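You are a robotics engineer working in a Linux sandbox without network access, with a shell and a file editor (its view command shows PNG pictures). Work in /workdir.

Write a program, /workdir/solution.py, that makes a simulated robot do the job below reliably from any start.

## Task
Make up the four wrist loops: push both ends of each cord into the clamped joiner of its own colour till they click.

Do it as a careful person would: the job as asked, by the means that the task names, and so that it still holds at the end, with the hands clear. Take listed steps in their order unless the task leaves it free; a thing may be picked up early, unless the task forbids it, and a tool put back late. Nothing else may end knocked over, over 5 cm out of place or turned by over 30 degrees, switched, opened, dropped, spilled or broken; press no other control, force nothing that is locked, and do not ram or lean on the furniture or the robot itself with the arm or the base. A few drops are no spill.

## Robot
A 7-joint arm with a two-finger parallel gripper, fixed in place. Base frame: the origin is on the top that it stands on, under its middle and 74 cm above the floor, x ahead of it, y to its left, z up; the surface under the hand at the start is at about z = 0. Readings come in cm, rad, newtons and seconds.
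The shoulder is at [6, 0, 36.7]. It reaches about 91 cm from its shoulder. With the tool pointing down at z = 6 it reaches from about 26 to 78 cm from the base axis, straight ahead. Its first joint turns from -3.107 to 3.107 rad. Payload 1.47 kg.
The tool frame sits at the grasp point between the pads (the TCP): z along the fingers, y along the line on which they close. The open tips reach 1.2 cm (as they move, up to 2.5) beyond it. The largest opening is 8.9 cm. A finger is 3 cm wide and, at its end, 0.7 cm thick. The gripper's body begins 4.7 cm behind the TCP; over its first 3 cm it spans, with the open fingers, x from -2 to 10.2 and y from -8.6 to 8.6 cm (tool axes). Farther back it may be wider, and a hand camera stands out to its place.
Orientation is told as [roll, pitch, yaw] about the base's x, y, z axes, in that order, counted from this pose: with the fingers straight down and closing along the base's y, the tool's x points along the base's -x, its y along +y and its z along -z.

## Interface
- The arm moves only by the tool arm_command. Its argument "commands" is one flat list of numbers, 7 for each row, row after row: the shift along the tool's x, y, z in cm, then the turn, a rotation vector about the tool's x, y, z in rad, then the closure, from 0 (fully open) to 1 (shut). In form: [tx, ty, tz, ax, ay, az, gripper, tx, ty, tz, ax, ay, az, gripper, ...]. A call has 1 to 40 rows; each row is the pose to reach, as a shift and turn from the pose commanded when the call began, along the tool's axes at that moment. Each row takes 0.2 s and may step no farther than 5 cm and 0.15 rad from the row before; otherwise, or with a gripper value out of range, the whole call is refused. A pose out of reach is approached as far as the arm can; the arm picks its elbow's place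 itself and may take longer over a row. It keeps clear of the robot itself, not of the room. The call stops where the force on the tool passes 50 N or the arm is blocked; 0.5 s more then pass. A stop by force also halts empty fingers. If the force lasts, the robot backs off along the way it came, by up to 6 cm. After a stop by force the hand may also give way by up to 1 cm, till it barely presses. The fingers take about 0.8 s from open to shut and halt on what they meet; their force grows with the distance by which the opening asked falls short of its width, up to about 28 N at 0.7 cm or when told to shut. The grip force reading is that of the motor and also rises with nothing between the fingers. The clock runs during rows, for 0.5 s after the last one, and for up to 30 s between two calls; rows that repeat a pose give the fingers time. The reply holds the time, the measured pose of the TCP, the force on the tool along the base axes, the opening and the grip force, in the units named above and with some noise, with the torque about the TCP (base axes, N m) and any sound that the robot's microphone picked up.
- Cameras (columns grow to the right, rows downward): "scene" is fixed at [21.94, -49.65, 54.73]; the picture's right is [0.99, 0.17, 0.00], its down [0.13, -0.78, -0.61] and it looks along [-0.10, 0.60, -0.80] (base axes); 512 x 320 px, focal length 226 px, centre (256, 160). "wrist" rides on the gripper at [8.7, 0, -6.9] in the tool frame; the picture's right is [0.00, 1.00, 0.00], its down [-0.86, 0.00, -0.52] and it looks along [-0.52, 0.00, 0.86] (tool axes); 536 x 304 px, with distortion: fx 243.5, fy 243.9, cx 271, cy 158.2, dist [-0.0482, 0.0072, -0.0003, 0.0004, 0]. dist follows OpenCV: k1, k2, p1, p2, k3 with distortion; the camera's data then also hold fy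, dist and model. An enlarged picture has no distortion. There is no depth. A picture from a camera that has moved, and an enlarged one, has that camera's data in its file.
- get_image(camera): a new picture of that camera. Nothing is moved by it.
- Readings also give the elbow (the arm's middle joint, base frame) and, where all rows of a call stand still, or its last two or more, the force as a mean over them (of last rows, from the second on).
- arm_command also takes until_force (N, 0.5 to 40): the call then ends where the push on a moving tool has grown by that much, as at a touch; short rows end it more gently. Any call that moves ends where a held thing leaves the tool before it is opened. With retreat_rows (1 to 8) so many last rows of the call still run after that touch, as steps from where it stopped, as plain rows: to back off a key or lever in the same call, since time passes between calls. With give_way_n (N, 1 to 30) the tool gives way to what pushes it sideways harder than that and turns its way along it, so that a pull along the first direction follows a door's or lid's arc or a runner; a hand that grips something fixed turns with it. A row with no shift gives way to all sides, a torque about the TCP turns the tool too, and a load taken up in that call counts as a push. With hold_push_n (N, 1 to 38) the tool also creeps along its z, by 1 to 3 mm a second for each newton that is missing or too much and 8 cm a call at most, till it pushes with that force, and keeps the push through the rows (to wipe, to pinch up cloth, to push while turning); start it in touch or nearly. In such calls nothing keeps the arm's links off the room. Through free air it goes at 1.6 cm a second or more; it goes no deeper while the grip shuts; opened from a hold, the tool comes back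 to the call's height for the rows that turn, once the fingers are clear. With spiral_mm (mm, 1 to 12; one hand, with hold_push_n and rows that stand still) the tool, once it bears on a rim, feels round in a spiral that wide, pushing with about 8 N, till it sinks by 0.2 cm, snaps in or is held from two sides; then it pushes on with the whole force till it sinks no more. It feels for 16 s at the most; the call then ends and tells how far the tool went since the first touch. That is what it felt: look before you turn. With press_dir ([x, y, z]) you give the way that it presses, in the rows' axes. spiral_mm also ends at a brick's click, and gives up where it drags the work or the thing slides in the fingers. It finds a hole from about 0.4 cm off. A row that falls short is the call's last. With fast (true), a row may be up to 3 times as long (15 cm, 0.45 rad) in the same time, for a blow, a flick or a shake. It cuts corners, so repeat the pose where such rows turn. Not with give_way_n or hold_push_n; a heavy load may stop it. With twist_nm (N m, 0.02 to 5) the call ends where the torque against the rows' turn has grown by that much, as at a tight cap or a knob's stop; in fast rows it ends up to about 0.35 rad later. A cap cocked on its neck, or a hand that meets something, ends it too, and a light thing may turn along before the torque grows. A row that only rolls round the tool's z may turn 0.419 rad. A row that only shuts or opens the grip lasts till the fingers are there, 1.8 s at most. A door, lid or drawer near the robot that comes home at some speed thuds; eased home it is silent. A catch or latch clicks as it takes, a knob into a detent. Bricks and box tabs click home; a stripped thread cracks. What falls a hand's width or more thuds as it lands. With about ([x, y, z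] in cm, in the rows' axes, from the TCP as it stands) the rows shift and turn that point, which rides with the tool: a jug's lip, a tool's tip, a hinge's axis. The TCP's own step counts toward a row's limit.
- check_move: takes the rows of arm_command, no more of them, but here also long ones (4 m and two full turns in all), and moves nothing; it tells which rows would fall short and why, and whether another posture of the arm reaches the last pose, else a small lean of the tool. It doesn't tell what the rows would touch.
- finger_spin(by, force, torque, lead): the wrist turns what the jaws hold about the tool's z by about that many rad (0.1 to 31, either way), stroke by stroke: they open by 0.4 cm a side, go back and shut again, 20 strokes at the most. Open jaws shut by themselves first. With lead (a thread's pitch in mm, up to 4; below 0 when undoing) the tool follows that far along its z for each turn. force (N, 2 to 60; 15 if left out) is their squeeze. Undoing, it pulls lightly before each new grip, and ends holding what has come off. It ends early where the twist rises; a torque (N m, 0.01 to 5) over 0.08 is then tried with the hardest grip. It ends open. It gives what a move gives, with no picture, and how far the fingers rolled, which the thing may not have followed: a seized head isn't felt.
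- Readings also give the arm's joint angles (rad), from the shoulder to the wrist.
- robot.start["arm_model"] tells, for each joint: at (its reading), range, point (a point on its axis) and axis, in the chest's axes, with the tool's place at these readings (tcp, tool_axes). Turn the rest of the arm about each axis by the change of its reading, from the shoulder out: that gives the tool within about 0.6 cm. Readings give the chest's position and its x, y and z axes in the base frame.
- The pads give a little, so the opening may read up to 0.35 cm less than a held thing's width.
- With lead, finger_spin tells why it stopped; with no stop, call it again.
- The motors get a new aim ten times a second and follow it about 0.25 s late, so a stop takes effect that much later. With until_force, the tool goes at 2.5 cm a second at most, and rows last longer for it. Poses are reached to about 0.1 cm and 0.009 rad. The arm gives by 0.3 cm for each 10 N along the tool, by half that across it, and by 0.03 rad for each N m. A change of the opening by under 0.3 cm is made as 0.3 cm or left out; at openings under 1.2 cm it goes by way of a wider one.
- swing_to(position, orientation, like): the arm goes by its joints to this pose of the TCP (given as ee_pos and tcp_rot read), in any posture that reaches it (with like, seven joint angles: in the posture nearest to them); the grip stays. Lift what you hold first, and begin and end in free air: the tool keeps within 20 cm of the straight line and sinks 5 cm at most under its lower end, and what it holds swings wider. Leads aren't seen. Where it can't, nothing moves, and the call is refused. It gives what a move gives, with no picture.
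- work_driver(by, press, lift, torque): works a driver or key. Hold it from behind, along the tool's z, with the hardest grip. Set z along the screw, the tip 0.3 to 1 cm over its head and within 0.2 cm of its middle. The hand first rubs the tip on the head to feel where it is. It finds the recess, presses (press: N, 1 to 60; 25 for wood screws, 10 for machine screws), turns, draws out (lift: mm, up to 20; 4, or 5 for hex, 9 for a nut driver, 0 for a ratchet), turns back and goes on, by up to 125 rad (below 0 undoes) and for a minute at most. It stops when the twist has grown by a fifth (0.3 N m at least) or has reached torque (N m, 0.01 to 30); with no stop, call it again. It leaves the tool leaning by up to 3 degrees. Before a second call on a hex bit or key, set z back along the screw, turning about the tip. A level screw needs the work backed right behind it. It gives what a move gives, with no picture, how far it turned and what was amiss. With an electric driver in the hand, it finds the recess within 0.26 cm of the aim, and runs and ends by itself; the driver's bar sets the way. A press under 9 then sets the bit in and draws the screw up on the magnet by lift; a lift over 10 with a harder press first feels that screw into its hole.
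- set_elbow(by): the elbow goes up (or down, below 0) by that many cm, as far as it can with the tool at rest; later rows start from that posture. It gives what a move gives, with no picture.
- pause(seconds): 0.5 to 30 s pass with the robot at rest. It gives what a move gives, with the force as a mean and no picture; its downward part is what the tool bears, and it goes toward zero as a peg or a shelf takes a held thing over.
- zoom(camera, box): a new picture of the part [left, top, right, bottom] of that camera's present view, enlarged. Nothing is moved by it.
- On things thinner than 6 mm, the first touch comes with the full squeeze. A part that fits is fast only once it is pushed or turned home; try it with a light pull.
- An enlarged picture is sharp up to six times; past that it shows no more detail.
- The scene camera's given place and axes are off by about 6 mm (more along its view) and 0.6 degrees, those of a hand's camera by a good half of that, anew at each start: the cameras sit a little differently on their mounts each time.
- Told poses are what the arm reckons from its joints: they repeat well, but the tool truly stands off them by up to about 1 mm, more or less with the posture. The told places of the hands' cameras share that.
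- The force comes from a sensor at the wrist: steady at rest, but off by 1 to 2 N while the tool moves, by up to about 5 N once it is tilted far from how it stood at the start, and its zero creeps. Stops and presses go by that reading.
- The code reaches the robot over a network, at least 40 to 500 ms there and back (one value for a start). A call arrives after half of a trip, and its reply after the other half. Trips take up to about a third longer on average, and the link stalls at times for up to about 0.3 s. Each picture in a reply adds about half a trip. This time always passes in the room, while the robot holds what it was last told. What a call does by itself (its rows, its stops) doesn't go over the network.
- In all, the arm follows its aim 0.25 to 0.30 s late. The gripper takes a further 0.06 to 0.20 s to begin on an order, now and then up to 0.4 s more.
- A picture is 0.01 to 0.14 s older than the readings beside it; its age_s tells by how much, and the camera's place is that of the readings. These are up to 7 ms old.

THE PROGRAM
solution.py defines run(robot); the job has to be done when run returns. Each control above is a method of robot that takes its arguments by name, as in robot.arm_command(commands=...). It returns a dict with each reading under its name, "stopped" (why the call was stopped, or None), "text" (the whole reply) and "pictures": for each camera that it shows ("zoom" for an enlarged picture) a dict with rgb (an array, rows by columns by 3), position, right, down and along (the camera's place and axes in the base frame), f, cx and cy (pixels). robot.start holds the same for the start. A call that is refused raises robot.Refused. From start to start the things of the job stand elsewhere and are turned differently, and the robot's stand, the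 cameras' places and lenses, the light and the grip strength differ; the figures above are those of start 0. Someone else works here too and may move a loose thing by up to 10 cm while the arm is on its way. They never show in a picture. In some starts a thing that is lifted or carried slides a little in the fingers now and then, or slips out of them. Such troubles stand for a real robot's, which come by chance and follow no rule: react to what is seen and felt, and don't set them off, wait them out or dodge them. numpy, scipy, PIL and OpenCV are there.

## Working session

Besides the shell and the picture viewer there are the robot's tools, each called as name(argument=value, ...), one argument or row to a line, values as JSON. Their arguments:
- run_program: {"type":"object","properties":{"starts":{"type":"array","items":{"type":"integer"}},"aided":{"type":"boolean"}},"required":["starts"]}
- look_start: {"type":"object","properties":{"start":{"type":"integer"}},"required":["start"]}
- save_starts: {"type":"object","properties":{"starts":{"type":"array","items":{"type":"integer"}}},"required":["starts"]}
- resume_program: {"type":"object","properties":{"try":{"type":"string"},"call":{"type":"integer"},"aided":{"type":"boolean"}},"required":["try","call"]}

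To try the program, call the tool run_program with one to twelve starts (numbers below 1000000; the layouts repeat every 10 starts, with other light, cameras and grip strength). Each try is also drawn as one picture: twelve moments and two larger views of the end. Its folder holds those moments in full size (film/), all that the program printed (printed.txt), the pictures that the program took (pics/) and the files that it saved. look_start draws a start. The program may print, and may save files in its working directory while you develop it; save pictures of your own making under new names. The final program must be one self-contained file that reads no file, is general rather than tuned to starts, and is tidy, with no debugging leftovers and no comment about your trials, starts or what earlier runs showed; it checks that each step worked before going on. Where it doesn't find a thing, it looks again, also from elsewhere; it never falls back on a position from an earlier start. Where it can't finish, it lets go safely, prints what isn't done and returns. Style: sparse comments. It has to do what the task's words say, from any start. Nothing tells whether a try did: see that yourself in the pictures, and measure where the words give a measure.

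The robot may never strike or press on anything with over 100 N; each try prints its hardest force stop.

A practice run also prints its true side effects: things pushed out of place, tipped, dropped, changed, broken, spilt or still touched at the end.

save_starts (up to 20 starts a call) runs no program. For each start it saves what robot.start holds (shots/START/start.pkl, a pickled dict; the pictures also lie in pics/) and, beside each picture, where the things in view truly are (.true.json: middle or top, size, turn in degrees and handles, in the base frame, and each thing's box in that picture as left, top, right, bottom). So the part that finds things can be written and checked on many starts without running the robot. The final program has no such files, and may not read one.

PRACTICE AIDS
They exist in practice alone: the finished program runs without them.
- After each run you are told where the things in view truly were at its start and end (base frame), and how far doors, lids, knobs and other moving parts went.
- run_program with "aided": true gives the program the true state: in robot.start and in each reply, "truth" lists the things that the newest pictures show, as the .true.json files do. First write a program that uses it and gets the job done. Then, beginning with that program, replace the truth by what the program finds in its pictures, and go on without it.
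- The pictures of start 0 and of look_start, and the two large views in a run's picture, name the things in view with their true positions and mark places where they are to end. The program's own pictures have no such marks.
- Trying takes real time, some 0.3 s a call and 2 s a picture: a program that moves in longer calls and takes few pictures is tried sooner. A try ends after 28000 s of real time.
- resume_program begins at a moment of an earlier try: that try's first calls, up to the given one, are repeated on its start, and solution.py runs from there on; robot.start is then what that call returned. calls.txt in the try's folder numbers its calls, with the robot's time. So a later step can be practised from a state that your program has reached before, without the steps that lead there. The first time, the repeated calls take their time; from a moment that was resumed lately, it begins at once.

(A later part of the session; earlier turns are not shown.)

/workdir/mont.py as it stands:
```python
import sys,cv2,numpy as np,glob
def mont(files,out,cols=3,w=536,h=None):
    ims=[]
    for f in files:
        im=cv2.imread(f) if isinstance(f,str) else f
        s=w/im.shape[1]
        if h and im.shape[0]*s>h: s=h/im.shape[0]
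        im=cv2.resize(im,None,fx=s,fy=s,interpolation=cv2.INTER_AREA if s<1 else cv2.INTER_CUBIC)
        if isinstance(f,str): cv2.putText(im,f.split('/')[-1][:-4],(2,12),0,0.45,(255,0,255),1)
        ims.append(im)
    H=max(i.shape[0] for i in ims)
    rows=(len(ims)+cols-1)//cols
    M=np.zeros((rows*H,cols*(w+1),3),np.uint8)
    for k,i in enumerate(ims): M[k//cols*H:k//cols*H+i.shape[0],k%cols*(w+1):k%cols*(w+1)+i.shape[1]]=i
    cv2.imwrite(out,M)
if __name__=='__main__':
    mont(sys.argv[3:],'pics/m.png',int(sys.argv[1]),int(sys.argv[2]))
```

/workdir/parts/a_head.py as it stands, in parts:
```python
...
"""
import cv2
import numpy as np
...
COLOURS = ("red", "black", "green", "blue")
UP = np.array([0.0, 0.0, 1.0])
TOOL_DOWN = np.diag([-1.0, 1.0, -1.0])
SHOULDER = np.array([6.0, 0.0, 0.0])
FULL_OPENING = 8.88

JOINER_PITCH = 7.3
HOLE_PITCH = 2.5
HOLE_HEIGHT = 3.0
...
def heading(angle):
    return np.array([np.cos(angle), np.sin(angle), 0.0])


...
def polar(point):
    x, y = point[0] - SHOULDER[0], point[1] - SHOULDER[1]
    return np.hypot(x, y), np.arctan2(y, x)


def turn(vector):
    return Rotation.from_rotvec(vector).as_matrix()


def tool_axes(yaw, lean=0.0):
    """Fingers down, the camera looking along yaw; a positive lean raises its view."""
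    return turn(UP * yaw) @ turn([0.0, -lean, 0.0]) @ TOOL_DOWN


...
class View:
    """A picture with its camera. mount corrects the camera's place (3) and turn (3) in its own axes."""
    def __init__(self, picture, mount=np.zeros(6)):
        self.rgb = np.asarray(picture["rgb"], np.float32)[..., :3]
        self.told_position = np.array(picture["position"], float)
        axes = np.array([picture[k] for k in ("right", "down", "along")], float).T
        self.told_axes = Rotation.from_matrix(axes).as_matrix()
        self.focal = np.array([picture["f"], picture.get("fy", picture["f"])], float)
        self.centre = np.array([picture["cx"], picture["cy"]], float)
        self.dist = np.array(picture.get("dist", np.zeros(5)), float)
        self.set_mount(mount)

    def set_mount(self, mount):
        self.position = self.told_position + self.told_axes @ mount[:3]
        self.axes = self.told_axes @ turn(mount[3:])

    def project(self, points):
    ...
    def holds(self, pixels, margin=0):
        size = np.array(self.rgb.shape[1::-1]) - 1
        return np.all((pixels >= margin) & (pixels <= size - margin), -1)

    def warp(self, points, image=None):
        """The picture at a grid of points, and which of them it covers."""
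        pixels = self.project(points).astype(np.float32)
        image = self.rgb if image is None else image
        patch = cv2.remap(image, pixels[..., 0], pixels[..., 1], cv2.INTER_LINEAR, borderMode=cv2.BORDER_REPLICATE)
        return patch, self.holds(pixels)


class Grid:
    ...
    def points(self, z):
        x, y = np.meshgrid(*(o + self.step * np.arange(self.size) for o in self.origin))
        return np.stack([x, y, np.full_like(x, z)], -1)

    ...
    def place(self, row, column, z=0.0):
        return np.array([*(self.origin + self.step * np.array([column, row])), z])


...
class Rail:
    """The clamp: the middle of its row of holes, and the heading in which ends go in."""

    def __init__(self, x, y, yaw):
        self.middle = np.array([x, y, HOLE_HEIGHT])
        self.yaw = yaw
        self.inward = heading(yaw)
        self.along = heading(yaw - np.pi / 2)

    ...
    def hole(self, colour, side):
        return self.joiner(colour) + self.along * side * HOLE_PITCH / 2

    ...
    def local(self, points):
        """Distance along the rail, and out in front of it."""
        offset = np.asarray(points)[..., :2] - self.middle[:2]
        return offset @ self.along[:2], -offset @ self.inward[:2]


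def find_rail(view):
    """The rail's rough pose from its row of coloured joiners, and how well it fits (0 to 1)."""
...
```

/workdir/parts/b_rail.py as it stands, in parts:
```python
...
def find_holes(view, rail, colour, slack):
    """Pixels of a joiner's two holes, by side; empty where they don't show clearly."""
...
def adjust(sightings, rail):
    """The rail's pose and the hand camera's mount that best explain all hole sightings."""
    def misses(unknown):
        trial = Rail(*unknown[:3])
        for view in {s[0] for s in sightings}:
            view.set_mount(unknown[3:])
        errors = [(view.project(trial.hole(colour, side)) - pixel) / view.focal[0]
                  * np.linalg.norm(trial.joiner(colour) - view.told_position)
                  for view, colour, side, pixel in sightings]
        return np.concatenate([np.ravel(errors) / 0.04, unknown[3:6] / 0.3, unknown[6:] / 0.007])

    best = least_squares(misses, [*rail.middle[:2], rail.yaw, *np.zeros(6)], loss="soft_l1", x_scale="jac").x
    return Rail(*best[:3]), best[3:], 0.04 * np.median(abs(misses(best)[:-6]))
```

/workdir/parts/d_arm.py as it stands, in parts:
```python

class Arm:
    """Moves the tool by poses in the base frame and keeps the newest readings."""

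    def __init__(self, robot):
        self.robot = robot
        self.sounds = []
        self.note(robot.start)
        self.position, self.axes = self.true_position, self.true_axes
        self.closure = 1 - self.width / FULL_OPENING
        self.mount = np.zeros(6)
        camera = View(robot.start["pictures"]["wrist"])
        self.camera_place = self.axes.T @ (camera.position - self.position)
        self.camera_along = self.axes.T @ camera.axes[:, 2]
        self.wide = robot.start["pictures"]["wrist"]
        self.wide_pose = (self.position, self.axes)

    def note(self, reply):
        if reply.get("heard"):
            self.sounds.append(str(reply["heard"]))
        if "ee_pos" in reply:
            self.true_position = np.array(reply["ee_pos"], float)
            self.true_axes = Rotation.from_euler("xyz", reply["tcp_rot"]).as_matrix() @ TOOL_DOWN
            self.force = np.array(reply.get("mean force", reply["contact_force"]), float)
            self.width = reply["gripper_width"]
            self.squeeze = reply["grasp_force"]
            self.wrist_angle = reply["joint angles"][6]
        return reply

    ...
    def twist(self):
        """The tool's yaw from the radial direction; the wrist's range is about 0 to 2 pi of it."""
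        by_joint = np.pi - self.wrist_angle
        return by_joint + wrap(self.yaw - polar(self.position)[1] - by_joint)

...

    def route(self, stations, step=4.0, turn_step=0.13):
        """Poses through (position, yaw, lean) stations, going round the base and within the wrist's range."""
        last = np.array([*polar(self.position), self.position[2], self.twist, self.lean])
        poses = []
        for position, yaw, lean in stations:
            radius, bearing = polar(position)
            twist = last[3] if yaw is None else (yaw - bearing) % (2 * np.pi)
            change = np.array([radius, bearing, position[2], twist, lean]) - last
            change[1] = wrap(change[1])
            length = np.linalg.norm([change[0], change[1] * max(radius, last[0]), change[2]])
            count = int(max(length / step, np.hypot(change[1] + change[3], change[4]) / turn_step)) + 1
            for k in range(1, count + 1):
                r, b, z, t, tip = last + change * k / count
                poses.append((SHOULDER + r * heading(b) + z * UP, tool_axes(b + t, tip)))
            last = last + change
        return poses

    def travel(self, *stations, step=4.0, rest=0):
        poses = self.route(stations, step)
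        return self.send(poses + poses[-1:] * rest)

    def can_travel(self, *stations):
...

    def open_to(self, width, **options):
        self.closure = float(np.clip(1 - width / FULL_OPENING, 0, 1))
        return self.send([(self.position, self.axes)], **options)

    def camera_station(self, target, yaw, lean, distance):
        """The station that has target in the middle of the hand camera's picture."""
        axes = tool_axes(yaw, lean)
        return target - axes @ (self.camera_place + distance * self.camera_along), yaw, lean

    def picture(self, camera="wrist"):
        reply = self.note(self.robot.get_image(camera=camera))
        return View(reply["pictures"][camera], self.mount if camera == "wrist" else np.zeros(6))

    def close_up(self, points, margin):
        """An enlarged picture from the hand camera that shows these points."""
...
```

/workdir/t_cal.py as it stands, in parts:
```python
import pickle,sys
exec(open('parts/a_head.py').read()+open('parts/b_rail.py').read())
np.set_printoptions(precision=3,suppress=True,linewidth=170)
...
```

View /workdir/pics/m.png

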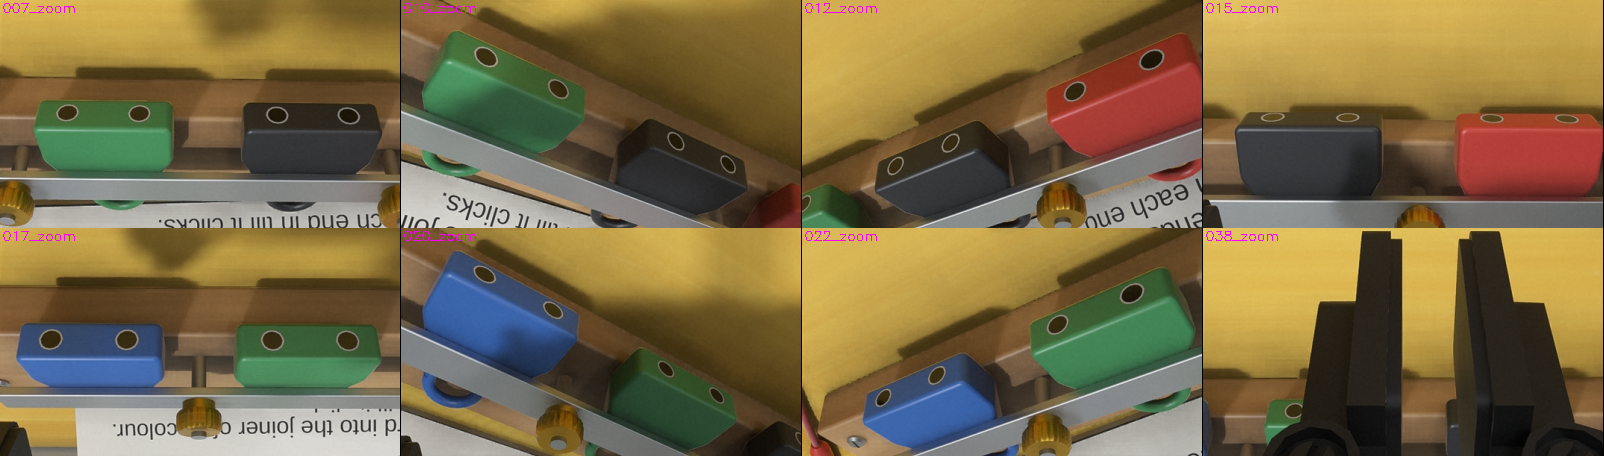

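```bash
cd /workdir; python3 - <<'EOF'
s=open('parts/a_head.py').read()
s=s.replace('JOINER_PITCH = 7.3','JOINER_PITCH = 7.6').replace('HOLE_PITCH = 2.5','HOLE_PITCH = 2.6')
s=s.replace('''    def __init__(self, x, y, yaw):
        self.middle = np.array([x, y, HOLE_HEIGHT])''','''    def __init__(self, x, y, yaw, z=HOLE_HEIGHT):
        self.middle = np.array([x, y, z])''')
open('parts/a_head.py','w').write(s)
s=open('parts/b_rail.py').read()
s=s.replace('Rail(*unknown[:3])','Rail(*unknown[:4])').replace('set_mount(unknown[3:])','set_mount(unknown[4:])')
s=s.replace('''        return np.concatenate([np.ravel(errors) / 0.04, unknown[3:6] / 0.3, unknown[6:] / 0.007])''','''        priors = (unknown[3:] - start[3:]) / [0.1, 0.4, 0.4, 0.4, 0.006, 0.006, 0.006]
        return np.concatenate([np.ravel(errors) / 0.03, priors])''')
s=s.replace('''    best = least_squares(misses, [*rail.middle[:2], rail.yaw, *np.zeros(6)], loss="soft_l1", x_scale="jac").x
    return Rail(*best[:3]), best[3:], 0.04 * np.median(abs(misses(best)[:-6]))''','''    start = np.array([*rail.middle[:2], rail.yaw, HOLE_HEIGHT, *np.zeros(6)])
    best = least_squares(misses, start, loss="soft_l1", x_scale="jac").x
    return Rail(*best[:4]), best[4:], 0.03 * np.mean(abs(misses(best)[:-7]))''')
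open('parts/b_rail.py','w').write(s)
s=open('parts/d_arm.py').read()
s=s.replace('''class Arm:''','''def fold(position, axes):
    """How far the wrist is from the shoulder, and how far the upright elbow stands behind it."""
    upper, fore = 29.8, 35.1
    wrist = position - 24.7 * axes[:, 2]
    out, up = polar(wrist)[0] - 7.6, wrist[2] - SHOULDER_HEIGHT
    span = np.hypot(out, up)
    opening = np.arccos(np.clip((upper ** 2 + span ** 2 - fore ** 2) / (2 * upper * span), -1, 1))
    return span, -upper * np.cos(np.arctan2(up, out) + opening)


class Arm:''')
s=s.replace('''            self.wrist_angle = reply["joint angles"][6]''','''            self.joints = np.array(reply["joint angles"], float)''')
s=s.replace('np.pi - self.wrist_angle','np.pi - self.joints[6]')
s=s.replace('''                poses.append((SHOULDER + r * heading(b) + z * UP, tool_axes(b + t, tip)))''','''                place, axes = SHOULDER + r * heading(b) + z * UP, tool_axes(b + t, tip)
                while fold(place, axes)[1] > ELBOW_BACK and place[2] > min(last[2], position[2]) + 0.1:
                    place[2] -= 0.1
                poses.append((place, axes))''')
s=s.replace('''def route(self, stations, step=4.0, turn_step=0.13):''','''def route(self, stations, step=3.5, turn_step=0.13):''').replace('def travel(self, *stations, step=4.0','def travel(self, *stations, step=3.5')
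s=s.replace('''    def open_to(''','''    def raise_elbow(self):
        self.note(self.robot.set_elbow(by=30))

    def open_to(''')
open('parts/d_arm.py','w').write(s)
s=open('parts/a_head.py').read()
s=s.replace('''FULL_OPENING''','''SHOULDER_HEIGHT = 36.7
ELBOW_BACK = 6.0
FULL_OPENING''',1)
open('parts/a_head.py','w').write(s)
EOF
cat > parts/z_debug.py <<'EOF'


import pickle as _pk, time as _tm, sys as _sys
_run = run
DBG = []
class _Proxy:
    def __init__(s, r):
        s._r = r; s.start = r.start; s.Refused = r.Refused; s.f = open('trace.txt', 'w'); s.n = 0
    def __getattr__(s, name):
        def call(**kw):
            who = []
            fr = _sys._getframe(1)
            while fr and len(who) < 6:
                if fr.f_code.co_name not in ('send', 'note', '<genexpr>'): who.append(fr.f_code.co_name)
                fr = fr.f_back
            try:
                o = getattr(s._r, name)(**kw)
            except s._r.Refused as e:
                print('REFUSED', name, who[:3], e, file=s.f, flush=True); raise
            s.n += 1
            w = '<'.join(who[:3])
            if 'ee_pos' in o:
                print(s.n, o['t'], w, o['ee_pos'], o['tcp_rot'], 'F', o.get('mean force', o['contact_force']), 'w', o['gripper_width'], o['grasp_force'], 'q', np.round(o['joint angles'], 2).tolist(), 'e', np.round(o['elbow']).tolist(), o.get('heard', ''), (o['stopped'] or '')[:90], file=s.f, flush=True)
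                if o['stopped'] and 'as was asked' not in o['stopped']: print('STOP', s.n, w, o['stopped'][:90])
            else:
                print(s.n, name, w, o['text'][:200].replace('\n', ' '), o.get('heard', ''), file=s.f, flush=True)
            if o.get('pictures'):
                DBG.append((s.n, who[:3], list(o['pictures'].values())[0], o.get('truth')))
            return o
        return call
def run(robot):
    np.set_printoptions(precision=2, suppress=True, linewidth=170)
    try:
        _run(_Proxy(robot))
    finally:
        _pk.dump({'pics': DBG, 'state': globals().get('STATE')}, open('dbg.pkl', 'wb'))
EOF
cat > parts/x_collect.py <<'EOF'


def view_station(arm, rail, target, distance):
    options=[]
    for dy in (0,.5,-.5,1,-1,1.6,-1.6,2.2,-2.2):
        for lean in (-.45,-.22,0):
            for scale in (1,.87,.75,.62):
                st=arm.camera_station(target,rail.yaw+dy,lean,distance*scale)
                p=st[0]; ax=tool_axes(*st[1:]); span,back=fold(p,ax); r,b=polar(p)
                tw=(st[1]-b)%(2*np.pi)
                cam=p+ax@arm.camera_place
                if p[2]<9 or r<23 or back>ELBOW_BACK or span>62 or not .4<tw<2*np.pi-.4: continue
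                if min(rail.local(p)[1],rail.local(cam)[1])<-5 or rail.local(p-24.7*ax[:,2])[1]<-12: continue
                options.append((abs(dy)*.5+(lean+.45)*1.5+(1-scale)*4,st))
    for c,st in sorted(options,key=lambda o:o[0])[:8]:
        if arm.can_travel(st): return st

def run(robot):
    global STATE
    arm=Arm(robot); STATE=D={}
    rail,fit=max((find_rail(View(robot.start['pictures'][c])) for c in('scene','wrist')),key=lambda r:r[1])
    st=arm.camera_station(rail.middle-rail.inward*2,rail.yaw,0,36)
    front=rail.middle-rail.inward*16
    p=SHOULDER+heading(polar(front)[1])*np.clip(polar(arm.position)[0],38,55)+UP*max(arm.position[2],26)
    arm.travel((p,None,0))
    arm.travel((p,rail.yaw,0))
    arm.raise_elbow(); print(arm.joints)
    arm.travel(st)
    rail,fit=find_rail(arm.picture()); print(fit,rail.middle,rail.yaw)
    S=[]
    for slot,dy,lean,dist in [(0,.6,.35,20),(-1,-.6,.35,19),(-1,0,-.15,17),(1,0,.6,16),(1,.6,.2,19),(1,-.6,.35,19)]:
        tgt=rail.middle+rail.along*slot*JOINER_PITCH
        st=arm.camera_station(tgt,rail.yaw+dy,lean,dist)
        r=arm.travel(st,rest=2)
        cols=COLOURS[slot+1:slot+3]
        v=arm.close_up([rail.hole(c,s) for c in cols for s in(-1,1)],25)
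        n=0
        for c in cols:
            for side,px in find_holes(v,rail,c,1.2).items(): S.append((v,c,side,px)); n+=1
        print(n,r,round(fold(st[0],tool_axes(*st[1:]))[1]),end='; ')
    rail,mount,err=adjust(S,rail); print('CAL',rail.middle,np.degrees(rail.yaw),mount[:3],mount[3:]*1000,err)
    arm.mount=mount
    D['mount']=mount; D['rail']=[*rail.middle[:2],rail.yaw,rail.middle[2]]
    arm.open_to(1.0)
    arm.travel((rail.middle-rail.inward*15+UP*9,rail.yaw,0))
    D['fingers']=(robot.zoom(camera='wrist',box=[225,180,315,260])['pictures']['zoom'],arm.true_position,arm.true_axes,arm.width)
    arm.open_to(0)
    for al,out,dist in[(-34,18,30),(-20,13,32),(0,14,30),(18,14,32),(34,10,32)]:
        tgt=rail.middle*[1,1,0]+rail.along*al-rail.inward*out
        st=view_station(arm,rail,tgt,dist)
        if st is None: print('no station',al); continue
        arm.travel(st,rest=1); arm.picture()
EOF
cat parts/a_head.py parts/b_rail.py parts/d_arm.py parts/x_collect.py parts/z_debug.py > solution.py
```

```text
(no output)
```

run_program(
  starts=[28,14,27],
  aided=true,
)

```text
start 28: the program ran to its end; ended at 42 s after 30 calls; force stops 0; side effects: none; picture: runs/013_start28/film.png
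truly, at the start (base frame, cm): red loop cord middle [57.7, -4.1, 0.3]; red cord end middle [60.7, 5.4, 0.5], turned -31.0 degrees; red cord end middle [64.5, 3.2, 0.5], turned -31.0 degrees; black loop cord middle [7.6, -23.9, 0.3]; green loop cord middle [72.5, -19.7, 0.3]; green cord end middle [70.9, -9.9, 0.5], turned -3.0 degrees; green cord end middle [75.3, -10.1, 0.5], turned -3.0 degrees; blue loop cord middle [19.9, -30.0, 0.2]; wrist loop card middle [37.6, 16.4, 9.0], turned 6.0 degrees
truly, at the end (base frame, cm): red loop cord middle [57.7, -4.1, 0.3]; red cord end middle [60.7, 5.4, 0.5], turned -31.0 degrees; red cord end middle [64.5, 3.2, 0.5], turned -31.0 degrees; black loop cord middle [7.6, -23.9, 0.3]; green loop cord middle [72.5, -19.7, 0.3]; green cord end middle [70.9, -9.9, 0.5], turned -3.0 degrees; green cord end middle [75.3, -10.1, 0.5], turned -3.0 degrees; blue loop cord middle [19.9, -30.0, 0.2]
[ 0.84  0.17 -1.33  2.07  0.2   1.04  0.94]
0.89476293 [38.04 -0.73  3.  ] 1.6057029118347832
4 None -13; 4 None 1; 4 None -1; 4 None -19; 4 None -14; 4 None -10; CAL [38.78 -0.49  3.02] 91.5028786233293 [-0.45  0.21 -0.52] [ 1.33 -1.25 -0.91] 0.005041260885591013
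no station -34
no station -20

start 14: the program crashed; ended at 0 s after 1 calls; force stops 0; side effects: none; picture: runs/013_start14/film.png
truly, at the start (base frame, cm): red loop cord middle [35.1, -21.7, 0.2]; red cord end middle [25.9, -25.6, 0.5], turned 100.0 degrees; black loop cord middle [15.3, -73.3, 0.3]; black cord end middle [5.4, -72.4, 0.5], turned 72.0 degrees; black cord end middle [6.8, -68.2, 0.5], turned 72.0 degrees; green loop cord middle [26.4, -8.3, 0.3]; blue loop cord middle [17.2, -52.6, 0.3]; blue cord end middle [10.6, -60.0, 0.5], turned 125.0 degrees
truly, at the end (base frame, cm): red loop cord middle [35.1, -21.7, 0.2]; red cord end middle [25.9, -25.6, 0.5], turned 100.0 degrees; black loop cord middle [15.3, -73.3, 0.3]; black cord end middle [5.4, -72.4, 0.5], turned 72.0 degrees; black cord end middle [6.8, -68.2, 0.5], turned 72.0 degrees; green loop cord middle [26.4, -8.3, 0.3]; blue loop cord middle [17.2, -52.6, 0.3]; blue cord end middle [10.6, -60.0, 0.5], turned 125.0 degrees
Traceback (most recent call last):
  File "solution.py", line 502, in run
    _run(_Proxy(robot))
    ~~~~^^^^^^^^^^^^^^^
  File "solution.py", line 441, in run
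    arm.travel((p,None,0))
    ~~~~~~~~~~^^^^^^^^^^^^
  File "solution.py", line 378, in travel
    return self.send(poses + poses[-1:] * rest)
           ~~~~~~~~~^^^^^^^^^^^^^^^^^^^^^^^^^^^
  File "solution.py", line 329, in send
    reply = self.note(self.robot.arm_command(commands=rows[:count].ravel().tolist(), **options))
                      ~~~~~~~~~~~~~~~~~~~~~~^^^^^^^^^^^^^^^^^^^^^^^^^^^^^^^^^^^^^^^^^^^^^^^^^^^
  File "solution.py", line 485, in call
    o = getattr(s._r, name)(**kw)
Refused: -0.0011261261261261701 is not a number from 0 to 1

start 27: the program crashed; ended at 0 s after 1 calls; force stops 0; side effects: none; picture: runs/013_start27/film.png
truly, at the start (base frame, cm): red loop cord middle [65.3, -29.3, 0.2]; red cord end middle [58.7, -21.9, 0.5], turned 28.0 degrees; red cord end middle [62.6, -19.8, 0.5], turned 28.0 degrees; black loop cord middle [17.9, -16.7, 0.3]; green loop cord middle [78.4, -12.3, 0.3]; green cord end middle [74.0, -3.4, 0.5], turned 14.0 degrees; green cord end middle [78.3, -2.4, 0.5], turned 14.0 degrees; blue loop cord middle [21.2, -8.6, 0.4]; wrist loop card middle [42.2, 16.2, 9.0], turned 1.0 degrees
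truly, at the end (base frame, cm): red loop cord middle [65.3, -29.3, 0.2]; red cord end middle [58.7, -21.9, 0.5], turned 28.0 degrees; red cord end middle [62.6, -19.8, 0.5], turned 28.0 degrees; black loop cord middle [17.9, -16.7, 0.3]; green loop cord middle [78.4, -12.3, 0.3]; green cord end middle [74.0, -3.4, 0.5], turned 14.0 degrees; green cord end middle [78.3, -2.4, 0.5], turned 14.0 degrees; blue loop cord middle [21.2, -8.6, 0.4]; wrist loop card middle [42.2, 16.2, 9.0], turned 1.0 degrees
Traceback (most recent call last):
  File "solution.py", line 502, in run
    _run(_Proxy(robot))
    ~~~~^^^^^^^^^^^^^^^
  File "solution.py", line 441, in run
    arm.travel((p,None,0))
    ~~~~~~~~~~^^^^^^^^^^^^
  File "solution.py", line 378, in travel
    return self.send(poses + poses[-1:] * rest)
           ~~~~~~~~~^^^^^^^^^^^^^^^^^^^^^^^^^^^
  File "solution.py", line 329, in send
    reply = self.note(self.robot.arm_command(commands=rows[:count].ravel().tolist(), **options))
                      ~~~~~~~~~~~~~~~~~~~~~~^^^^^^^^^^^^^^^^^^^^^^^^^^^^^^^^^^^^^^^^^^^^^^^^^^^
  File "solution.py", line 485, in call
    o = getattr(s._r, name)(**kw)
Refused: -0.0011261261261261701 is not a number from 0 to 1
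```

```bash
cd /workdir; cut -c1-230 runs/013_start28/trace.txt
```

```text
1 2.0 travel<run<run [48.82, -20.4, 29.96] [0.0, -0.003, -0.332] F [-0.1, 0.1, 0.0] w 8.88 0.1 q [0.92, 0.82, -1.68, 2.01, 0.84, 1.35, 2.42] e [23.0, 14.0, 57.0]  
2 5.8 travel<run<run [48.89, -20.37, 29.93] [0.0, -0.002, 1.609] F [0.1, 0.1, 0.2] w 8.88 0.0 q [0.94, 0.38, -1.5, 2.05, 0.43, 1.1, 0.77] e [17.0, 6.0, 64.0]  
3 7.0 raise_elbow<run<run [48.84, -20.36, 29.94] [0.0, -0.002, 1.606] F [0.0, 0.0, 0.0] w 8.88 0.0 q [0.84, 0.17, -1.33, 2.07, 0.2, 1.04, 0.94] e [14.0, 1.0, 65.0]  
4 8.8 travel<run<run [37.77, -11.14, 26.92] [-0.003, 0.0, 1.606] F [-0.3, 0.3, 0.0] w 8.88 0.0 q [0.56, -0.58, -0.85, 2.57, -0.5, 1.03, 1.61] e [-3.0, -10.0, 63.0]  
5 get_image picture<run<run taken 
6 11.7 travel<run<run [41.2, -4.79, 12.04] [-0.002, -0.351, 2.206] F [0.14, -0.45, -0.67] w 8.88 0.0 q [1.73, -0.55, -2.02, 2.42, -0.38, 0.81, 0.97] e [13.0, -16.0, 61.0]  
7 zoom close_up<run<run 3.19 times; it has an f, cx and cy of its own 
8 15.2 travel<run<run [28.21, -4.75, 11.4] [0.0, -0.349, 1.004] F [0.04, -0.3, 0.21] w 8.88 0.0 q [0.39, -0.42, -1.1, 3.14, -0.11, 0.24, 1.58] e [-1.0, -8.0, 64.0]  
9 zoom close_up<run<run 3.11 times; it has an f, cx and cy of its own 
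10 18.2 travel<run<run [30.5, -0.06, 10.65] [0.0, 0.147, 1.606] F [-0.15, 0.09, -0.04] w 8.88 0.0 q [0.32, -0.15, -0.36, 3.0, -0.65, 0.33, 2.12] e [7.0, -2.0, 66.0]  
11 zoom close_up<run<run 2.72 times; it has an f, cx and cy of its own 
12 21.1 travel<run<run [45.86, -4.03, 8.76] [0.0, -0.599, 1.609] F [0.06, 0.0, -0.26] w 8.88 0.2 q [0.15, 0.51, -0.5, 2.25, 1.0, 1.0, 0.4] e [24.0, 0.0, 60.0]  
13 zoom close_up<run<run 2.59 times; it has an f, cx and cy of its own 
14 23.9 travel<run<run [47.54, -2.86, 11.95] [-0.002, -0.201, 2.206] F [-0.18, -0.11, -0.07] w 8.88 0.0 q [0.44, 0.36, -0.56, 2.3, 0.51, 0.74, 0.42] e [20.0, 4.0, 63.0]  
15 zoom close_up<run<run 2.87 times; it has an f, cx and cy of its own 
16 27.4 travel<run<run [43.3, -4.24, 11.38] [0.002, -0.349, 1.004] F [-0.19, -0.19, -0.05] w 8.88 0.0 q [0.41, 0.19, -0.57, 2.6, 1.09, 0.48, 0.99] e [16.0, 1.0, 65.0]  
17 zoom close_up<run<run 3.12 times; it has an f, cx and cy of its own 
18 30.1 open_to<run<run [43.32, -4.24, 11.38] [0.002, -0.349, 1.004] F [-0.16, -0.16, -0.03] w 0.96 0.1 q [0.41, 0.19, -0.57, 2.6, 1.09, 0.48, 0.99] e [16.0, 1.0, 65.0]  
19 32.1 travel<run<run [39.15, -15.4, 12.01] [0.002, 0.002, 1.597] F [0.4, 0.0, 0.2] w 0.96 0.1 q [0.5, 0.18, -0.88, 2.62, 0.35, 0.42, 0.86] e [16.0, 1.0, 65.0]  
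20 zoom run<run<<module> 3.78 times; it has an f, cx and cy of its own 
21 33.6 open_to<run<run [39.17, -15.41, 12.01] [0.002, 0.003, 1.595] F [-0.07, -0.11, 0.13] w 0.0 22.9 q [0.5, 0.19, -0.88, 2.62, 0.35, 0.43, 0.86] e [16.0, 1.0, 65.0]  
22 check_move can_travel<view_station<run every row is in reach 
23 35.7 travel<run<run [39.25, -12.53, 19.97] [-0.005, 0.45, 1.595] F [0.2, 0.0, 0.0] w 0.0 22.6 q [0.74, -0.29, -0.91, 2.66, -0.98, 0.84, 2.13] e [5.0, -7.0, 66.0]  
24 get_image picture<run<run taken 
25 check_move can_travel<view_station<run every row is in reach 
26 38.7 travel<run<run [57.25, -12.21, 21.9] [0.002, 0.45, 1.597] F [0.1, 0.3, 0.0] w 0.0 22.7 q [0.65, 0.41, -0.79, 2.05, -0.24, 0.75, 1.62] e [20.0, 6.0, 62.0]  
27 get_image picture<run<run taken 
28 check_move can_travel<view_station<run every row is in reach 
29 41.3 travel<run<run [73.1, -7.86, 21.9] [0.002, 0.45, 1.597] F [0.0, 0.1, -0.1] w 0.0 22.7 q [0.38, 0.91, -0.59, 1.2, 0.0, 1.11, 1.54] e [31.0, 7.0, 51.0]  
30 get_image picture<run<run taken 
```

```bash
cd /workdir; python3 - <<'EOF'
s=open('parts/d_arm.py').read()
a=s.index('def fold'); b=s.index('class Arm')
s=s[:a]+'''def fold(position, axes):
    """How far the wrist is from the shoulder, and how far the upright elbow stands behind it."""
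    wrist = position - 24.7 * axes[:, 2]
    out, up = polar(wrist)[0] - 7.6, wrist[2] - SHOULDER_HEIGHT
    span = np.hypot(out, up)
    opening = np.arccos(np.clip((UPPER_ARM ** 2 + span ** 2 - FOREARM ** 2) / (2 * UPPER_ARM * span), -1, 1))
    return span, -UPPER_ARM * np.cos(np.arctan2(up, out) + opening)


'''+s[b:]
s=s.replace("self.closure = 1 - self.width / FULL_OPENING","self.closure = 0.0")
s=s.replace('''        camera = View(robot.start["pictures"]["wrist"])
        self.camera_place = self.axes.T @ (camera.position - self.position)
        self.camera_along = self.axes.T @ camera.axes[:, 2]
        self.wide = robot.start["pictures"]["wrist"]
        self.wide_pose = (self.position, self.axes)
''','''        self.lens = View(robot.start["pictures"]["wrist"])
        self.camera_place = self.axes.T @ (self.lens.position - self.position)
        self.camera_axes = self.axes.T @ self.lens.axes
''')
s=s.replace("distance * self.camera_along","distance * self.camera_axes[:, 2]")
s=s.replace('''    def raise_elbow(self):
        self.note(self.robot.set_elbow(by=30))
''','''    def straighten_elbow(self):
        """Swings the elbow back into the arm's upright plane; the tool must point down, in free air."""
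        span, back = fold(self.position, self.axes)
        shoulder = np.arcsin(-back / UPPER_ARM) - 0.177
        elbow = np.arccos((UPPER_ARM ** 2 + FOREARM ** 2 - span ** 2) / (2 * UPPER_ARM * FOREARM))
        elbow = 3.54 - elbow
        like = [polar(self.position)[1], shoulder, 0.0, elbow, 0.0, np.pi - shoulder - elbow, np.pi - self.twist]
        angles = Rotation.from_matrix(self.axes @ TOOL_DOWN).as_euler("xyz")
        try:
            self.note(self.robot.swing_to(position=self.position.tolist(), orientation=angles.tolist(), like=like))
        except self.robot.Refused:
            self.note(self.robot.set_elbow(by=30))
        self.position, self.axes = self.true_position, self.true_axes
''')
a=s.index('    def picture(')
s=s[:a]+'''    def camera_at(self, position, axes):
        """The hand camera as it would stand with the tool at this pose."""
        view = copy.copy(self.lens)
        view.told_position, view.told_axes = position + axes @ self.camera_place, axes @ self.camera_axes
        view.set_mount(self.mount)
        return view

    def hand_outline(self, width):
        """Corners of what the fingers hide, in the tool's axes."""
        half = width / 2
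        tiers = ((FINGER_TIP + 0.2, 0.95), (0.8, 1.5), (-1.2, 1.6), (-2.2, 4.2), (-5.0, 5.5))
        side = [[1.75, half + spread, z] for z, spread in tiers]
        return np.array(side + [[-3.0, half + 5.5, -5.0], [-3.0, -half - 5.5, -5.0]] + [[x, -y, z] for x, y, z in side[::-1]])

    def mark_hand(self, view):
        outline = view.project(self.true_position + self.hand_outline(self.width) @ self.true_axes.T)
        cv2.fillPoly(view.hidden, [np.int32(outline)], 1)
        return view

    def picture(self, camera="wrist"):
        picture = self.note(self.robot.get_image(camera=camera))["pictures"][camera]
        return self.mark_hand(View(picture, self.mount)) if camera == "wrist" else View(picture)

    def close_up(self, points, margin):
        """An enlarged picture from the hand camera that shows these points."""
        pixels = self.camera_at(self.true_position, self.true_axes).project(np.atleast_2d(points))
        size = np.array(self.lens.rgb.shape[1::-1], float)
        share = np.clip(np.max((np.ptp(pixels, axis=0) + 2 * margin) / size), 1 / 6, 0.98)
        corner = np.clip((pixels.min(0) + pixels.max(0) - share * size) / 2, 0, size * (1 - share))
        reply = self.note(self.robot.zoom(camera="wrist", box=[*corner.tolist(), *(corner + share * size).tolist()]))
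        return self.mark_hand(View(reply["pictures"]["zoom"], self.mount))
'''
open('parts/d_arm.py','w').write(s)
s=open('parts/a_head.py').read()
s=s.replace('''ELBOW_BACK''','''UPPER_ARM, FOREARM = 29.8, 35.1
ELBOW_BACK''',1).replace('FULL_OPENING = 8.88','FULL_OPENING = 8.88\nFINGER_TIP = 2.5').replace('import cv2','import copy\n\nimport cv2')
s=s.replace('''        self.set_mount(mount)

''','''        self.hidden = np.zeros(self.rgb.shape[:2], np.uint8)
        self.set_mount(mount)

''',1)
s=s.replace('''    def warp(self, points, image=None):
        """The picture at a grid of points, and which of them it covers."""
        pixels = self.project(points).astype(np.float32)
        image = self.rgb if image is None else image
        patch = cv2.remap(image, pixels[..., 0], pixels[..., 1], cv2.INTER_LINEAR, borderMode=cv2.BORDER_REPLICATE)
        return patch, self.holds(pixels)
''','''    def warp(self, points):
        """The picture at a grid of points, and which of them it covers."""
        pixels = self.project(points).astype(np.float32)
        patch = cv2.remap(self.rgb, pixels, None, cv2.INTER_LINEAR, borderMode=cv2.BORDER_REPLICATE)
        return patch, self.holds(pixels)

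    def shows(self, points):
        """Which points lie in the picture, hidden neither by the fingers nor by the robot's stand."""
        pixels = self.project(points)
        column, row = np.moveaxis(np.clip(pixels, 0, np.array(self.rgb.shape[1::-1]) - 1).astype(int), -1, 0)
        shown = self.holds(pixels, 1) & (self.hidden[row, column] == 0)
        for z in (6.5, 10.5):
            share = (z - points[..., 2:]) / (self.position[2] - points[..., 2:])
            shown &= stand_distance(points + share * (self.position - points)) > 0.7
        return shown
''')
s=s.replace('''def turn(vector):''','''def stand_distance(points):
    """Level distance from the plate that carries the robot."""
    outside = np.maximum(STAND[0] - points[..., :2], points[..., :2] - STAND[1])
    return np.linalg.norm(np.maximum(outside, 0), axis=-1)


def turn(vector):''').replace('SHOULDER_HEIGHT =','STAND = np.array([[-13.5, -13.0], [14.0, 21.0]])\nSHOULDER_HEIGHT =')
open('parts/a_head.py','w').write(s)
s=open('parts/x_collect.py').read()
a=s.index('def view_station'); b=s.index('def run')
s=s[:a]+'''import itertools
def view_station(arm, rail, target, radius):
    spots=np.array([target+radius*k*heading(a) for a in np.arange(8)*np.pi/4 for k in(.4,.7,1)])
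    outward=heading(polar(target)[1])
    hand=arm.mark_hand(arm.camera_at(arm.true_position,arm.true_axes).__class__(arm.robot.start['pictures']['wrist'])) if 0 else None
    options=[]
    for dy,lean,dist,shift in itertools.product((0,.5,-.5,1,-1,1.6,-1.6,2.2,-2.2),(-.45,-.22,0),(19,23,27,31),(0,5,10,15,-6,-12)):
        st=arm.camera_station(target+outward*shift,rail.yaw+dy,lean,dist)
        p=st[0]; ax=tool_axes(*st[1:]); span,back=fold(p,ax); r,b=polar(p)
        tw=(st[1]-b)%(2*np.pi)
        if p[2]<9 or r<23 or back>ELBOW_BACK or span>62 or not .4<tw<2*np.pi-.4: continue
        cam=arm.camera_at(p,ax)
        if min(rail.local(p)[1],rail.local(cam.position)[1])<-5 or rail.local(p-24.7*ax[:,2])[1]<-12: continue
        px=cam.project(spots)
        vis=cam.shows(spots)&~((px[:,1]>180)&(abs(px[:,0]-270)<px[:,1]*.6-85))
        depth=(spots-cam.position)@cam.axes[:,2]; steep=cam.position[2]/np.linalg.norm(spots-cam.position,axis=1)
        options.append((10*(1-vis.mean())+np.mean(depth/steep)/10+abs(dy)*.3,st,vis.mean()))
    for c,st,v in sorted(options,key=lambda o:o[0])[:8]:
        if arm.can_travel(st): print('view',st,v); return st

'''+s[b:]
s=s.replace("arm.raise_elbow(); print(arm.joints)","print(arm.joints); arm.straighten_elbow(); print(arm.joints)").replace('view_station(arm,rail,tgt,dist)','view_station(arm,rail,tgt,13)')
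s=s.replace("rail.yaw,0,36)","rail.yaw,0,32)")
open('parts/x_collect.py','w').write(s)
EOF
python3 -c "
import numpy as np
for span,q in [(None,[-0.178,2.417,0.901,36.86,-24.35,26.6]),(None,[0.148,1.981,1.014,21.95,-47.63,28.69]),(None,[-.438,2.457,1.122,11.48,-33.74,32.85])]:
    exec(open('parts/a_head.py').read()+open('parts/d_arm.py').read())
    span,back=fold(np.array(q[3:]),TOOL_DOWN)
    sh=np.arcsin(-back/29.8)-.177; e=np.arccos((29.8**2+35.1**2-span**2)/(2*29.8*35.1))
    print(q[:3],sh,e+q[1],np.pi-sh-q[1])
"
cat parts/a_head.py parts/b_rail.py parts/d_arm.py parts/x_collect.py parts/z_debug.py > solution.py
```

```text
[-0.178, 2.417, 0.901] -0.17459494430837885 3.5423320691369264 0.8991875978981723
[0.148, 1.981, 1.014] 0.14701807502034592 3.5402253735073126 1.013574578569447
[-0.438, 2.457, 1.122] -0.43496757971681876 3.5409428105109897 1.1195602333066121
```

run_program(
  starts=[28,14,27,5,16,21],
  aided=true,
)

```text
start 28: the program ran to its end; ended at 57 s after 36 calls; force stops 0; side effects: none; picture: runs/014_start28/film.png
truly, at the start (base frame, cm): red loop cord middle [57.7, -4.1, 0.3]; red cord end middle [60.7, 5.4, 0.5], turned -31.0 degrees; red cord end middle [64.5, 3.2, 0.5], turned -31.0 degrees; black loop cord middle [7.6, -23.9, 0.3]; green loop cord middle [72.5, -19.7, 0.3]; green cord end middle [70.9, -9.9, 0.5], turned -3.0 degrees; green cord end middle [75.3, -10.1, 0.5], turned -3.0 degrees; blue loop cord middle [19.9, -30.0, 0.2]; wrist loop card middle [37.6, 16.4, 9.0], turned 6.0 degrees
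truly, at the end (base frame, cm): red loop cord middle [57.7, -4.1, 0.3]; red cord end middle [64.5, 3.2, 0.5], turned -31.0 degrees; black loop cord middle [7.6, -23.9, 0.3]; green loop cord middle [72.5, -19.7, 0.3]; green cord end middle [70.9, -9.9, 0.5], turned -3.0 degrees; green cord end middle [75.3, -10.1, 0.5], turned -3.0 degrees; blue loop cord middle [19.9, -30.0, 0.2]; wrist loop card middle [37.6, 16.4, 9.0], turned 6.0 degrees
[ 0.94  0.38 -1.5   2.05  0.43  1.1   0.77]
[-0.34  0.05 -0.1   2.07  0.01  1.03  1.08]
0.8836625 [38.04 -0.73  3.  ] 1.6057029118347832
4 None -13; 4 None 1; 4 None -1; 4 None -19; 4 None -14; 4 None -10; CAL [38.79 -0.48  2.98] 91.59175110146087 [-0.47  0.15 -0.5 ] [ 0.59 -0.41 -1.77] 0.0065715199386218925
view (array([ 10.12, -34.  ,  16.22]), np.float64(3.198577624387635), 0) 1.0
view (array([ 28.2 , -19.95,  12.96]), np.float64(0.5985776243876351), -0.45) 0.9166666666666666
view (array([28.21, -7.08, 12.96]), np.float64(1.598577624387635), -0.45) 0.9166666666666666
view (array([ 70.97, -19.49,  17.  ]), np.float64(1.098577624387635), -0.22) 1.0
view (array([61.22, -5.62, 16.94]), np.float64(1.598577624387635), -0.45) 0.9583333333333334

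start 14: the program ran to its end; ended at 48 s after 37 calls; force stops 0; side effects: none; picture: runs/014_start14/film.png
truly, at the start (base frame, cm): red loop cord middle [35.1, -21.7, 0.2]; red cord end middle [25.9, -25.6, 0.5], turned 100.0 degrees; black loop cord middle [15.3, -73.3, 0.3]; black cord end middle [5.4, -72.4, 0.5], turned 72.0 degrees; black cord end middle [6.8, -68.2, 0.5], turned 72.0 degrees; green loop cord middle [26.4, -8.3, 0.3]; blue loop cord middle [17.2, -52.6, 0.3]; blue cord end middle [10.6, -60.0, 0.5], turned 125.0 degrees
truly, at the end (base frame, cm): red loop cord middle [35.1, -21.7, 0.2]; red cord end middle [25.9, -25.6, 0.5], turned 100.0 degrees; red cord end middle [25.2, -21.3, 0.5], turned 100.0 degrees; black loop cord middle [15.3, -73.3, 0.3]; black cord end middle [5.4, -72.4, 0.5], turned 72.0 degrees; black cord end middle [6.8, -68.2, 0.5], turned 72.0 degrees; green loop cord middle [26.4, -8.3, 0.3]; green cord end middle [16.5, -8.0, 0.5], turned 75.0 degrees; green cord end middle [17.6, -3.7, 0.5], turned 75.0 degrees; blue loop cord middle [17.2, -52.6, 0.3]; blue cord end middle [10.6, -60.0, 0.5], turned 125.0 degrees
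[-0.6  -0.24 -0.48  2.31 -0.13  1.05 -1.05]
[-1.08 -0.21 -0.04  2.31 -0.01  1.04 -1.15]
0.9163108 [  8.46 -35.91   3.  ] 3.2114058236695664
4 None -6; 4 None -19; 4 None -15; 4 None -15; 4 None 1; 4 None -11; CAL [  7.94 -35.97   2.96] 182.53677734053534 [0.1  0.44 0.29] [-1.38 -3.07 -0.83] 0.0090811242926953
view (array([ 21.61, -57.65,  16.92]), np.float64(3.1858677705721203), -0.45) 0.9583333333333334
view (array([ 16.25, -43.81,  16.92]), np.float64(3.1858677705721203), -0.45) 0.9583333333333334
view (array([ 32.57, -46.16,  16.22]), np.float64(3.6858677705721203), 0) 1.0
view (array([ 26.45, -26.81,  16.92]), np.float64(4.18586777057212), -0.45) 0.9583333333333334
view (array([30.9 , -0.55, 12.8 ]), np.float64(4.78586777057212), 0) 0.8333333333333334

start 27: the program ran to its end; ended at 50 s after 37 calls; force stops 0; side effects: none; picture: runs/014_start27/film.png
truly, at the start (base frame, cm): red loop cord middle [65.3, -29.3, 0.2]; red cord end middle [58.7, -21.9, 0.5], turned 28.0 degrees; red cord end middle [62.6, -19.8, 0.5], turned 28.0 degrees; black loop cord middle [17.9, -16.7, 0.3]; green loop cord middle [78.4, -12.3, 0.3]; green cord end middle [74.0, -3.4, 0.5], turned 14.0 degrees; green cord end middle [78.3, -2.4, 0.5], turned 14.0 degrees; blue loop cord middle [21.2, -8.6, 0.4]; wrist loop card middle [42.2, 16.2, 9.0], turned 1.0 degrees
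truly, at the end (base frame, cm): red loop cord middle [65.3, -29.3, 0.2]; red cord end middle [58.7, -21.9, 0.5], turned 28.0 degrees; red cord end middle [62.6, -19.8, 0.5], turned 28.0 degrees; black loop cord middle [17.9, -16.7, 0.3]; green loop cord middle [78.4, -12.3, 0.3]; green cord end middle [74.0, -3.4, 0.5], turned 14.0 degrees; green cord end middle [78.3, -2.4, 0.5], turned 14.0 degrees; blue loop cord middle [21.2, -8.6, 0.4]; wrist loop card middle [42.2, 16.2, 9.0], turned 1.0 degrees
[ 0.29 -0.25 -0.67  2.3  -0.18  1.04  1.23]
[-0.41 -0.2   0.    2.31  0.    1.03  1.09]
0.9102118 [42.55 -2.19  3.  ] 1.6755160819145565
4 None -16; 4 None -4; 4 None -5; 4 None -21; 4 None -17; 4 None -13; CAL [42.89 -2.16  2.98] 93.34966199433619 [-0.34 -0.02 -0.53] [-3.92 -0.36  7.05] 0.009420557306912618
view (array([ 14.88, -36.92,  16.87]), np.float64(0.029258957424982635), -0.45) 1.0
view (array([ 36.56, -25.26,  16.87]), np.float64(0.6292589574249827), -0.45) 1.0
view (array([ 32.88, -13.1 ,  16.93]), np.float64(1.6292589574249827), -0.22) 0.9166666666666666
view (array([50.07, -9.73, 16.87]), np.float64(1.6292589574249827), -0.45) 0.9583333333333334
view (array([65.51, -6.25, 16.87]), np.float64(1.6292589574249827), -0.45) 0.9583333333333334

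start 5: the program ran to its end; ended at 52 s after 37 calls; force stops 0; side effects: none; picture: runs/014_start5/film.png
truly, at the start (base frame, cm): red loop cord middle [75.2, -8.9, 0.3]; red cord end middle [67.7, -2.5, 0.5], turned 36.0 degrees; red cord end middle [71.2, 0.1, 0.5], turned 36.0 degrees; black loop cord middle [19.4, -18.0, 0.3]; green loop cord middle [71.5, -24.6, 0.3]; blue loop cord middle [31.9, -33.3, 0.2]; blue cord end middle [26.0, -25.3, 0.5], turned 23.0 degrees; blue cord end middle [30.1, -23.5, 0.5], turned 23.0 degrees; wrist loop card middle [49.0, 11.6, 9.0], turned 4.0 degrees
truly, at the end (base frame, cm): red loop cord middle [75.2, -8.9, 0.3]; red cord end middle [71.2, 0.1, 0.5], turned 36.0 degrees; black loop cord middle [19.4, -18.0, 0.3]; green loop cord middle [71.5, -24.6, 0.3]; green cord end middle [73.9, -14.9, 0.5], turned -27.0 degrees; green cord end middle [77.9, -16.9, 0.5], turned -27.0 degrees; blue loop cord middle [31.9, -33.3, 0.2]; blue cord end middle [26.0, -25.3, 0.5], turned 23.0 degrees; blue cord end middle [30.1, -23.5, 0.5], turned 23.0 degrees; wrist loop card middle [49.0, 11.6, 9.0], turned 4.0 degrees
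[ 0.19 -0.21 -0.71  2.36 -0.16  0.94  1.17]
[-0.53 -0.16 -0.01  2.37 -0.    0.93  1.04]
0.93863064 [42.4 -6.2  3. ] 1.5707963267948966
4 None -17; 4 None -4; 4 None -5; 4 None -21; 4 None -18; 4 None -13; CAL [42.65 -6.02  3.  ] 88.91537101551847 [ 0.01 -0.04 -0.34] [ 0.41 -2.91  3.25] 0.004544624261367385
view (array([ 12.02, -38.47,  16.9 ]), np.float64(-0.04813402014686852), -0.45) 1.0
view (array([ 31.26, -24.83,  12.92]), np.float64(0.5518659798531316), -0.45) 0.9583333333333334
view (array([ 31.9 , -15.91,  16.97]), np.float64(1.5518659798531316), -0.22) 0.9166666666666666
view (array([ 49.24, -13.92,  16.9 ]), np.float64(1.5518659798531316), -0.45) 0.9583333333333334
view (array([ 64.88, -11.67,  16.9 ]), np.float64(1.5518659798531316), -0.45) 0.9583333333333334

start 16: the program ran to its end; ended at 48 s after 37 calls; force stops 0; side effects: none; picture: runs/014_start16/film.png
truly, at the start (base frame, cm): red loop cord middle [61.2, -2.1, 0.3]; red cord end middle [56.9, 6.8, 0.5], turned 12.0 degrees; red cord end middle [61.2, 7.8, 0.5], turned 12.0 degrees; black loop cord middle [8.9, -27.3, 0.3]; green loop cord middle [70.8, -7.3, 0.3]; green cord end middle [64.0, -0.1, 0.5], turned 30.0 degrees; green cord end middle [67.6, 2.1, 0.5], turned 32.0 degrees; blue loop cord middle [18.4, -24.8, 0.3]; blue cord end middle [20.1, -15.0, 0.5], turned -23.0 degrees; blue cord end middle [24.2, -16.7, 0.5], turned -23.0 degrees
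truly, at the end (base frame, cm): red loop cord middle [61.2, -2.1, 0.3]; red cord end middle [61.2, 7.8, 0.5], turned 12.0 degrees; black loop cord middle [8.9, -27.3, 0.3]; green loop cord middle [70.8, -7.3, 0.3]; green cord end middle [64.0, -0.1, 0.5], turned 30.0 degrees; green cord end middle [67.6, 2.1, 0.5], turned 32.0 degrees; blue loop cord middle [18.4, -24.8, 0.3]; wrist loop card middle [38.4, 19.6, 9.0], turned 0.0 degrees
[-0.65 -0.15  0.24  2.23  0.04  1.06  0.93]
[-0.41 -0.14  0.01  2.23  0.    1.06  0.96]
0.9035077 [36.27  0.76  3.  ] 1.7453292519943295
4 None -13; 4 None 1; 4 fell short 1; 4 None -19; 4 None -14; 4 None -9; CAL [36.49  0.81  2.98] 98.69680682671971 [-0.26 -0.1   0.16] [ 2.33 -2.35 -0.68] 0.006748735248294417
view (array([  3.11, -37.48,  16.91]), np.float64(3.3225842403310755), -0.45) 1.0
view (array([ 30.35, -24.85,  12.93]), np.float64(0.7225842403310754), -0.45) 0.9166666666666666
view (array([28.41, -6.13, 12.93]), np.float64(1.2225842403310754), -0.45) 0.9166666666666666
view (array([44.3 , -5.3 , 12.93]), np.float64(1.7225842403310754), -0.45) 0.9166666666666666
view (array([59.34, -0.98, 16.91]), np.float64(1.7225842403310754), -0.45) 0.9583333333333334

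start 21: the program ran to its end; ended at 45 s after 36 calls; force stops 0; side effects: none; picture: runs/014_start21/film.png
truly, at the start (base frame, cm): red loop cord middle [49.5, -30.7, 0.3]; red cord end middle [47.8, -20.9, 0.5], turned -3.0 degrees; red cord end middle [52.2, -21.2, 0.5], turned -3.0 degrees; black loop cord middle [10.0, -29.9, 0.3]; green loop cord middle [70.8, -35.4, 0.3]; green cord end middle [67.8, -25.9, 0.5], turned 5.0 degrees; green cord end middle [72.2, -25.5, 0.5], turned 5.0 degrees; blue loop cord middle [18.6, -15.2, 0.3]; wrist loop card middle [46.5, 8.2, 9.0], turned -8.0 degrees
truly, at the end (base frame, cm): red loop cord middle [49.5, -30.7, 0.3]; red cord end middle [47.8, -20.9, 0.5], turned -3.0 degrees; red cord end middle [52.2, -21.2, 0.5], turned -3.0 degrees; black loop cord middle [10.0, -29.9, 0.3]; green loop cord middle [70.8, -35.4, 0.3]; green cord end middle [67.8, -25.9, 0.5], turned 5.0 degrees; green cord end middle [72.2, -25.5, 0.5], turned 5.0 degrees; blue loop cord middle [18.6, -15.2, 0.3]; wrist loop card middle [46.5, 8.2, 9.0], turned -8.0 degrees
[-0.68 -0.02  0.04  2.17  0.    0.99  1.03]
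[-0.68 -0.02  0.04  2.17  0.    0.99  1.03]
0.8688812 [40.3 -9.4  3. ] 1.4660765716752369
4 None -16; 4 None -3; 0 None -4; 4 None -21; 4 None -17; 4 None -12; CAL [40.28 -8.54  2.98] 84.03495726240058 [0.02 0.17 0.21] [-4.81 -0.07 -1.68] 0.013417895345984494
view (array([  5.86, -38.23,  16.9 ]), np.float64(-0.13331330899838956), -0.45) 1.0
view (array([ 29.41, -30.89,  16.9 ]), np.float64(0.46668669100161053), -0.45) 1.0
view (array([ 29.2 , -13.49,  16.9 ]), np.float64(1.4666866910016105), -0.45) 0.9583333333333334
view (array([ 57.04, -21.77,  12.92]), np.float64(1.4666866910016105), -0.45) 0.875
view (array([ 61.94, -16.07,  16.9 ]), np.float64(1.4666866910016105), -0.45) 0.9583333333333334
```

```bash
cd /workdir; cat > elb.py <<'EOF'
import sys,re,numpy as np
for d in sys.argv[1:]:
    E=np.array([eval(m) for m in re.findall(r' e (\[.*?\])',open(d+'/trace.txt').read())])[2:]
    print(d,'elbow x',E[:,0].min(),E[:,0].max(),'y',E[:,1].min(),E[:,1].max())
EOF
python3 elb.py runs/014_*/; python3 mont.py 4 400 $(for s in 28 14 27 5 16 21; do ls runs/014_start$s/pics/*wrist.png | tail -5 | sed 3d; done)
```

```text
runs/014_start14/ elbow x 3.0 13.0 y -21.0 7.0
runs/014_start16/ elbow x 3.0 32.0 y -9.0 7.0
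runs/014_start21/ elbow x 0.0 26.0 y -16.0 4.0
runs/014_start27/ elbow x 2.0 27.0 y -13.0 1.0
runs/014_start28/ elbow x 2.0 34.0 y -12.0 15.0
runs/014_start5/ elbow x 3.0 27.0 y -15.0 1.0
```

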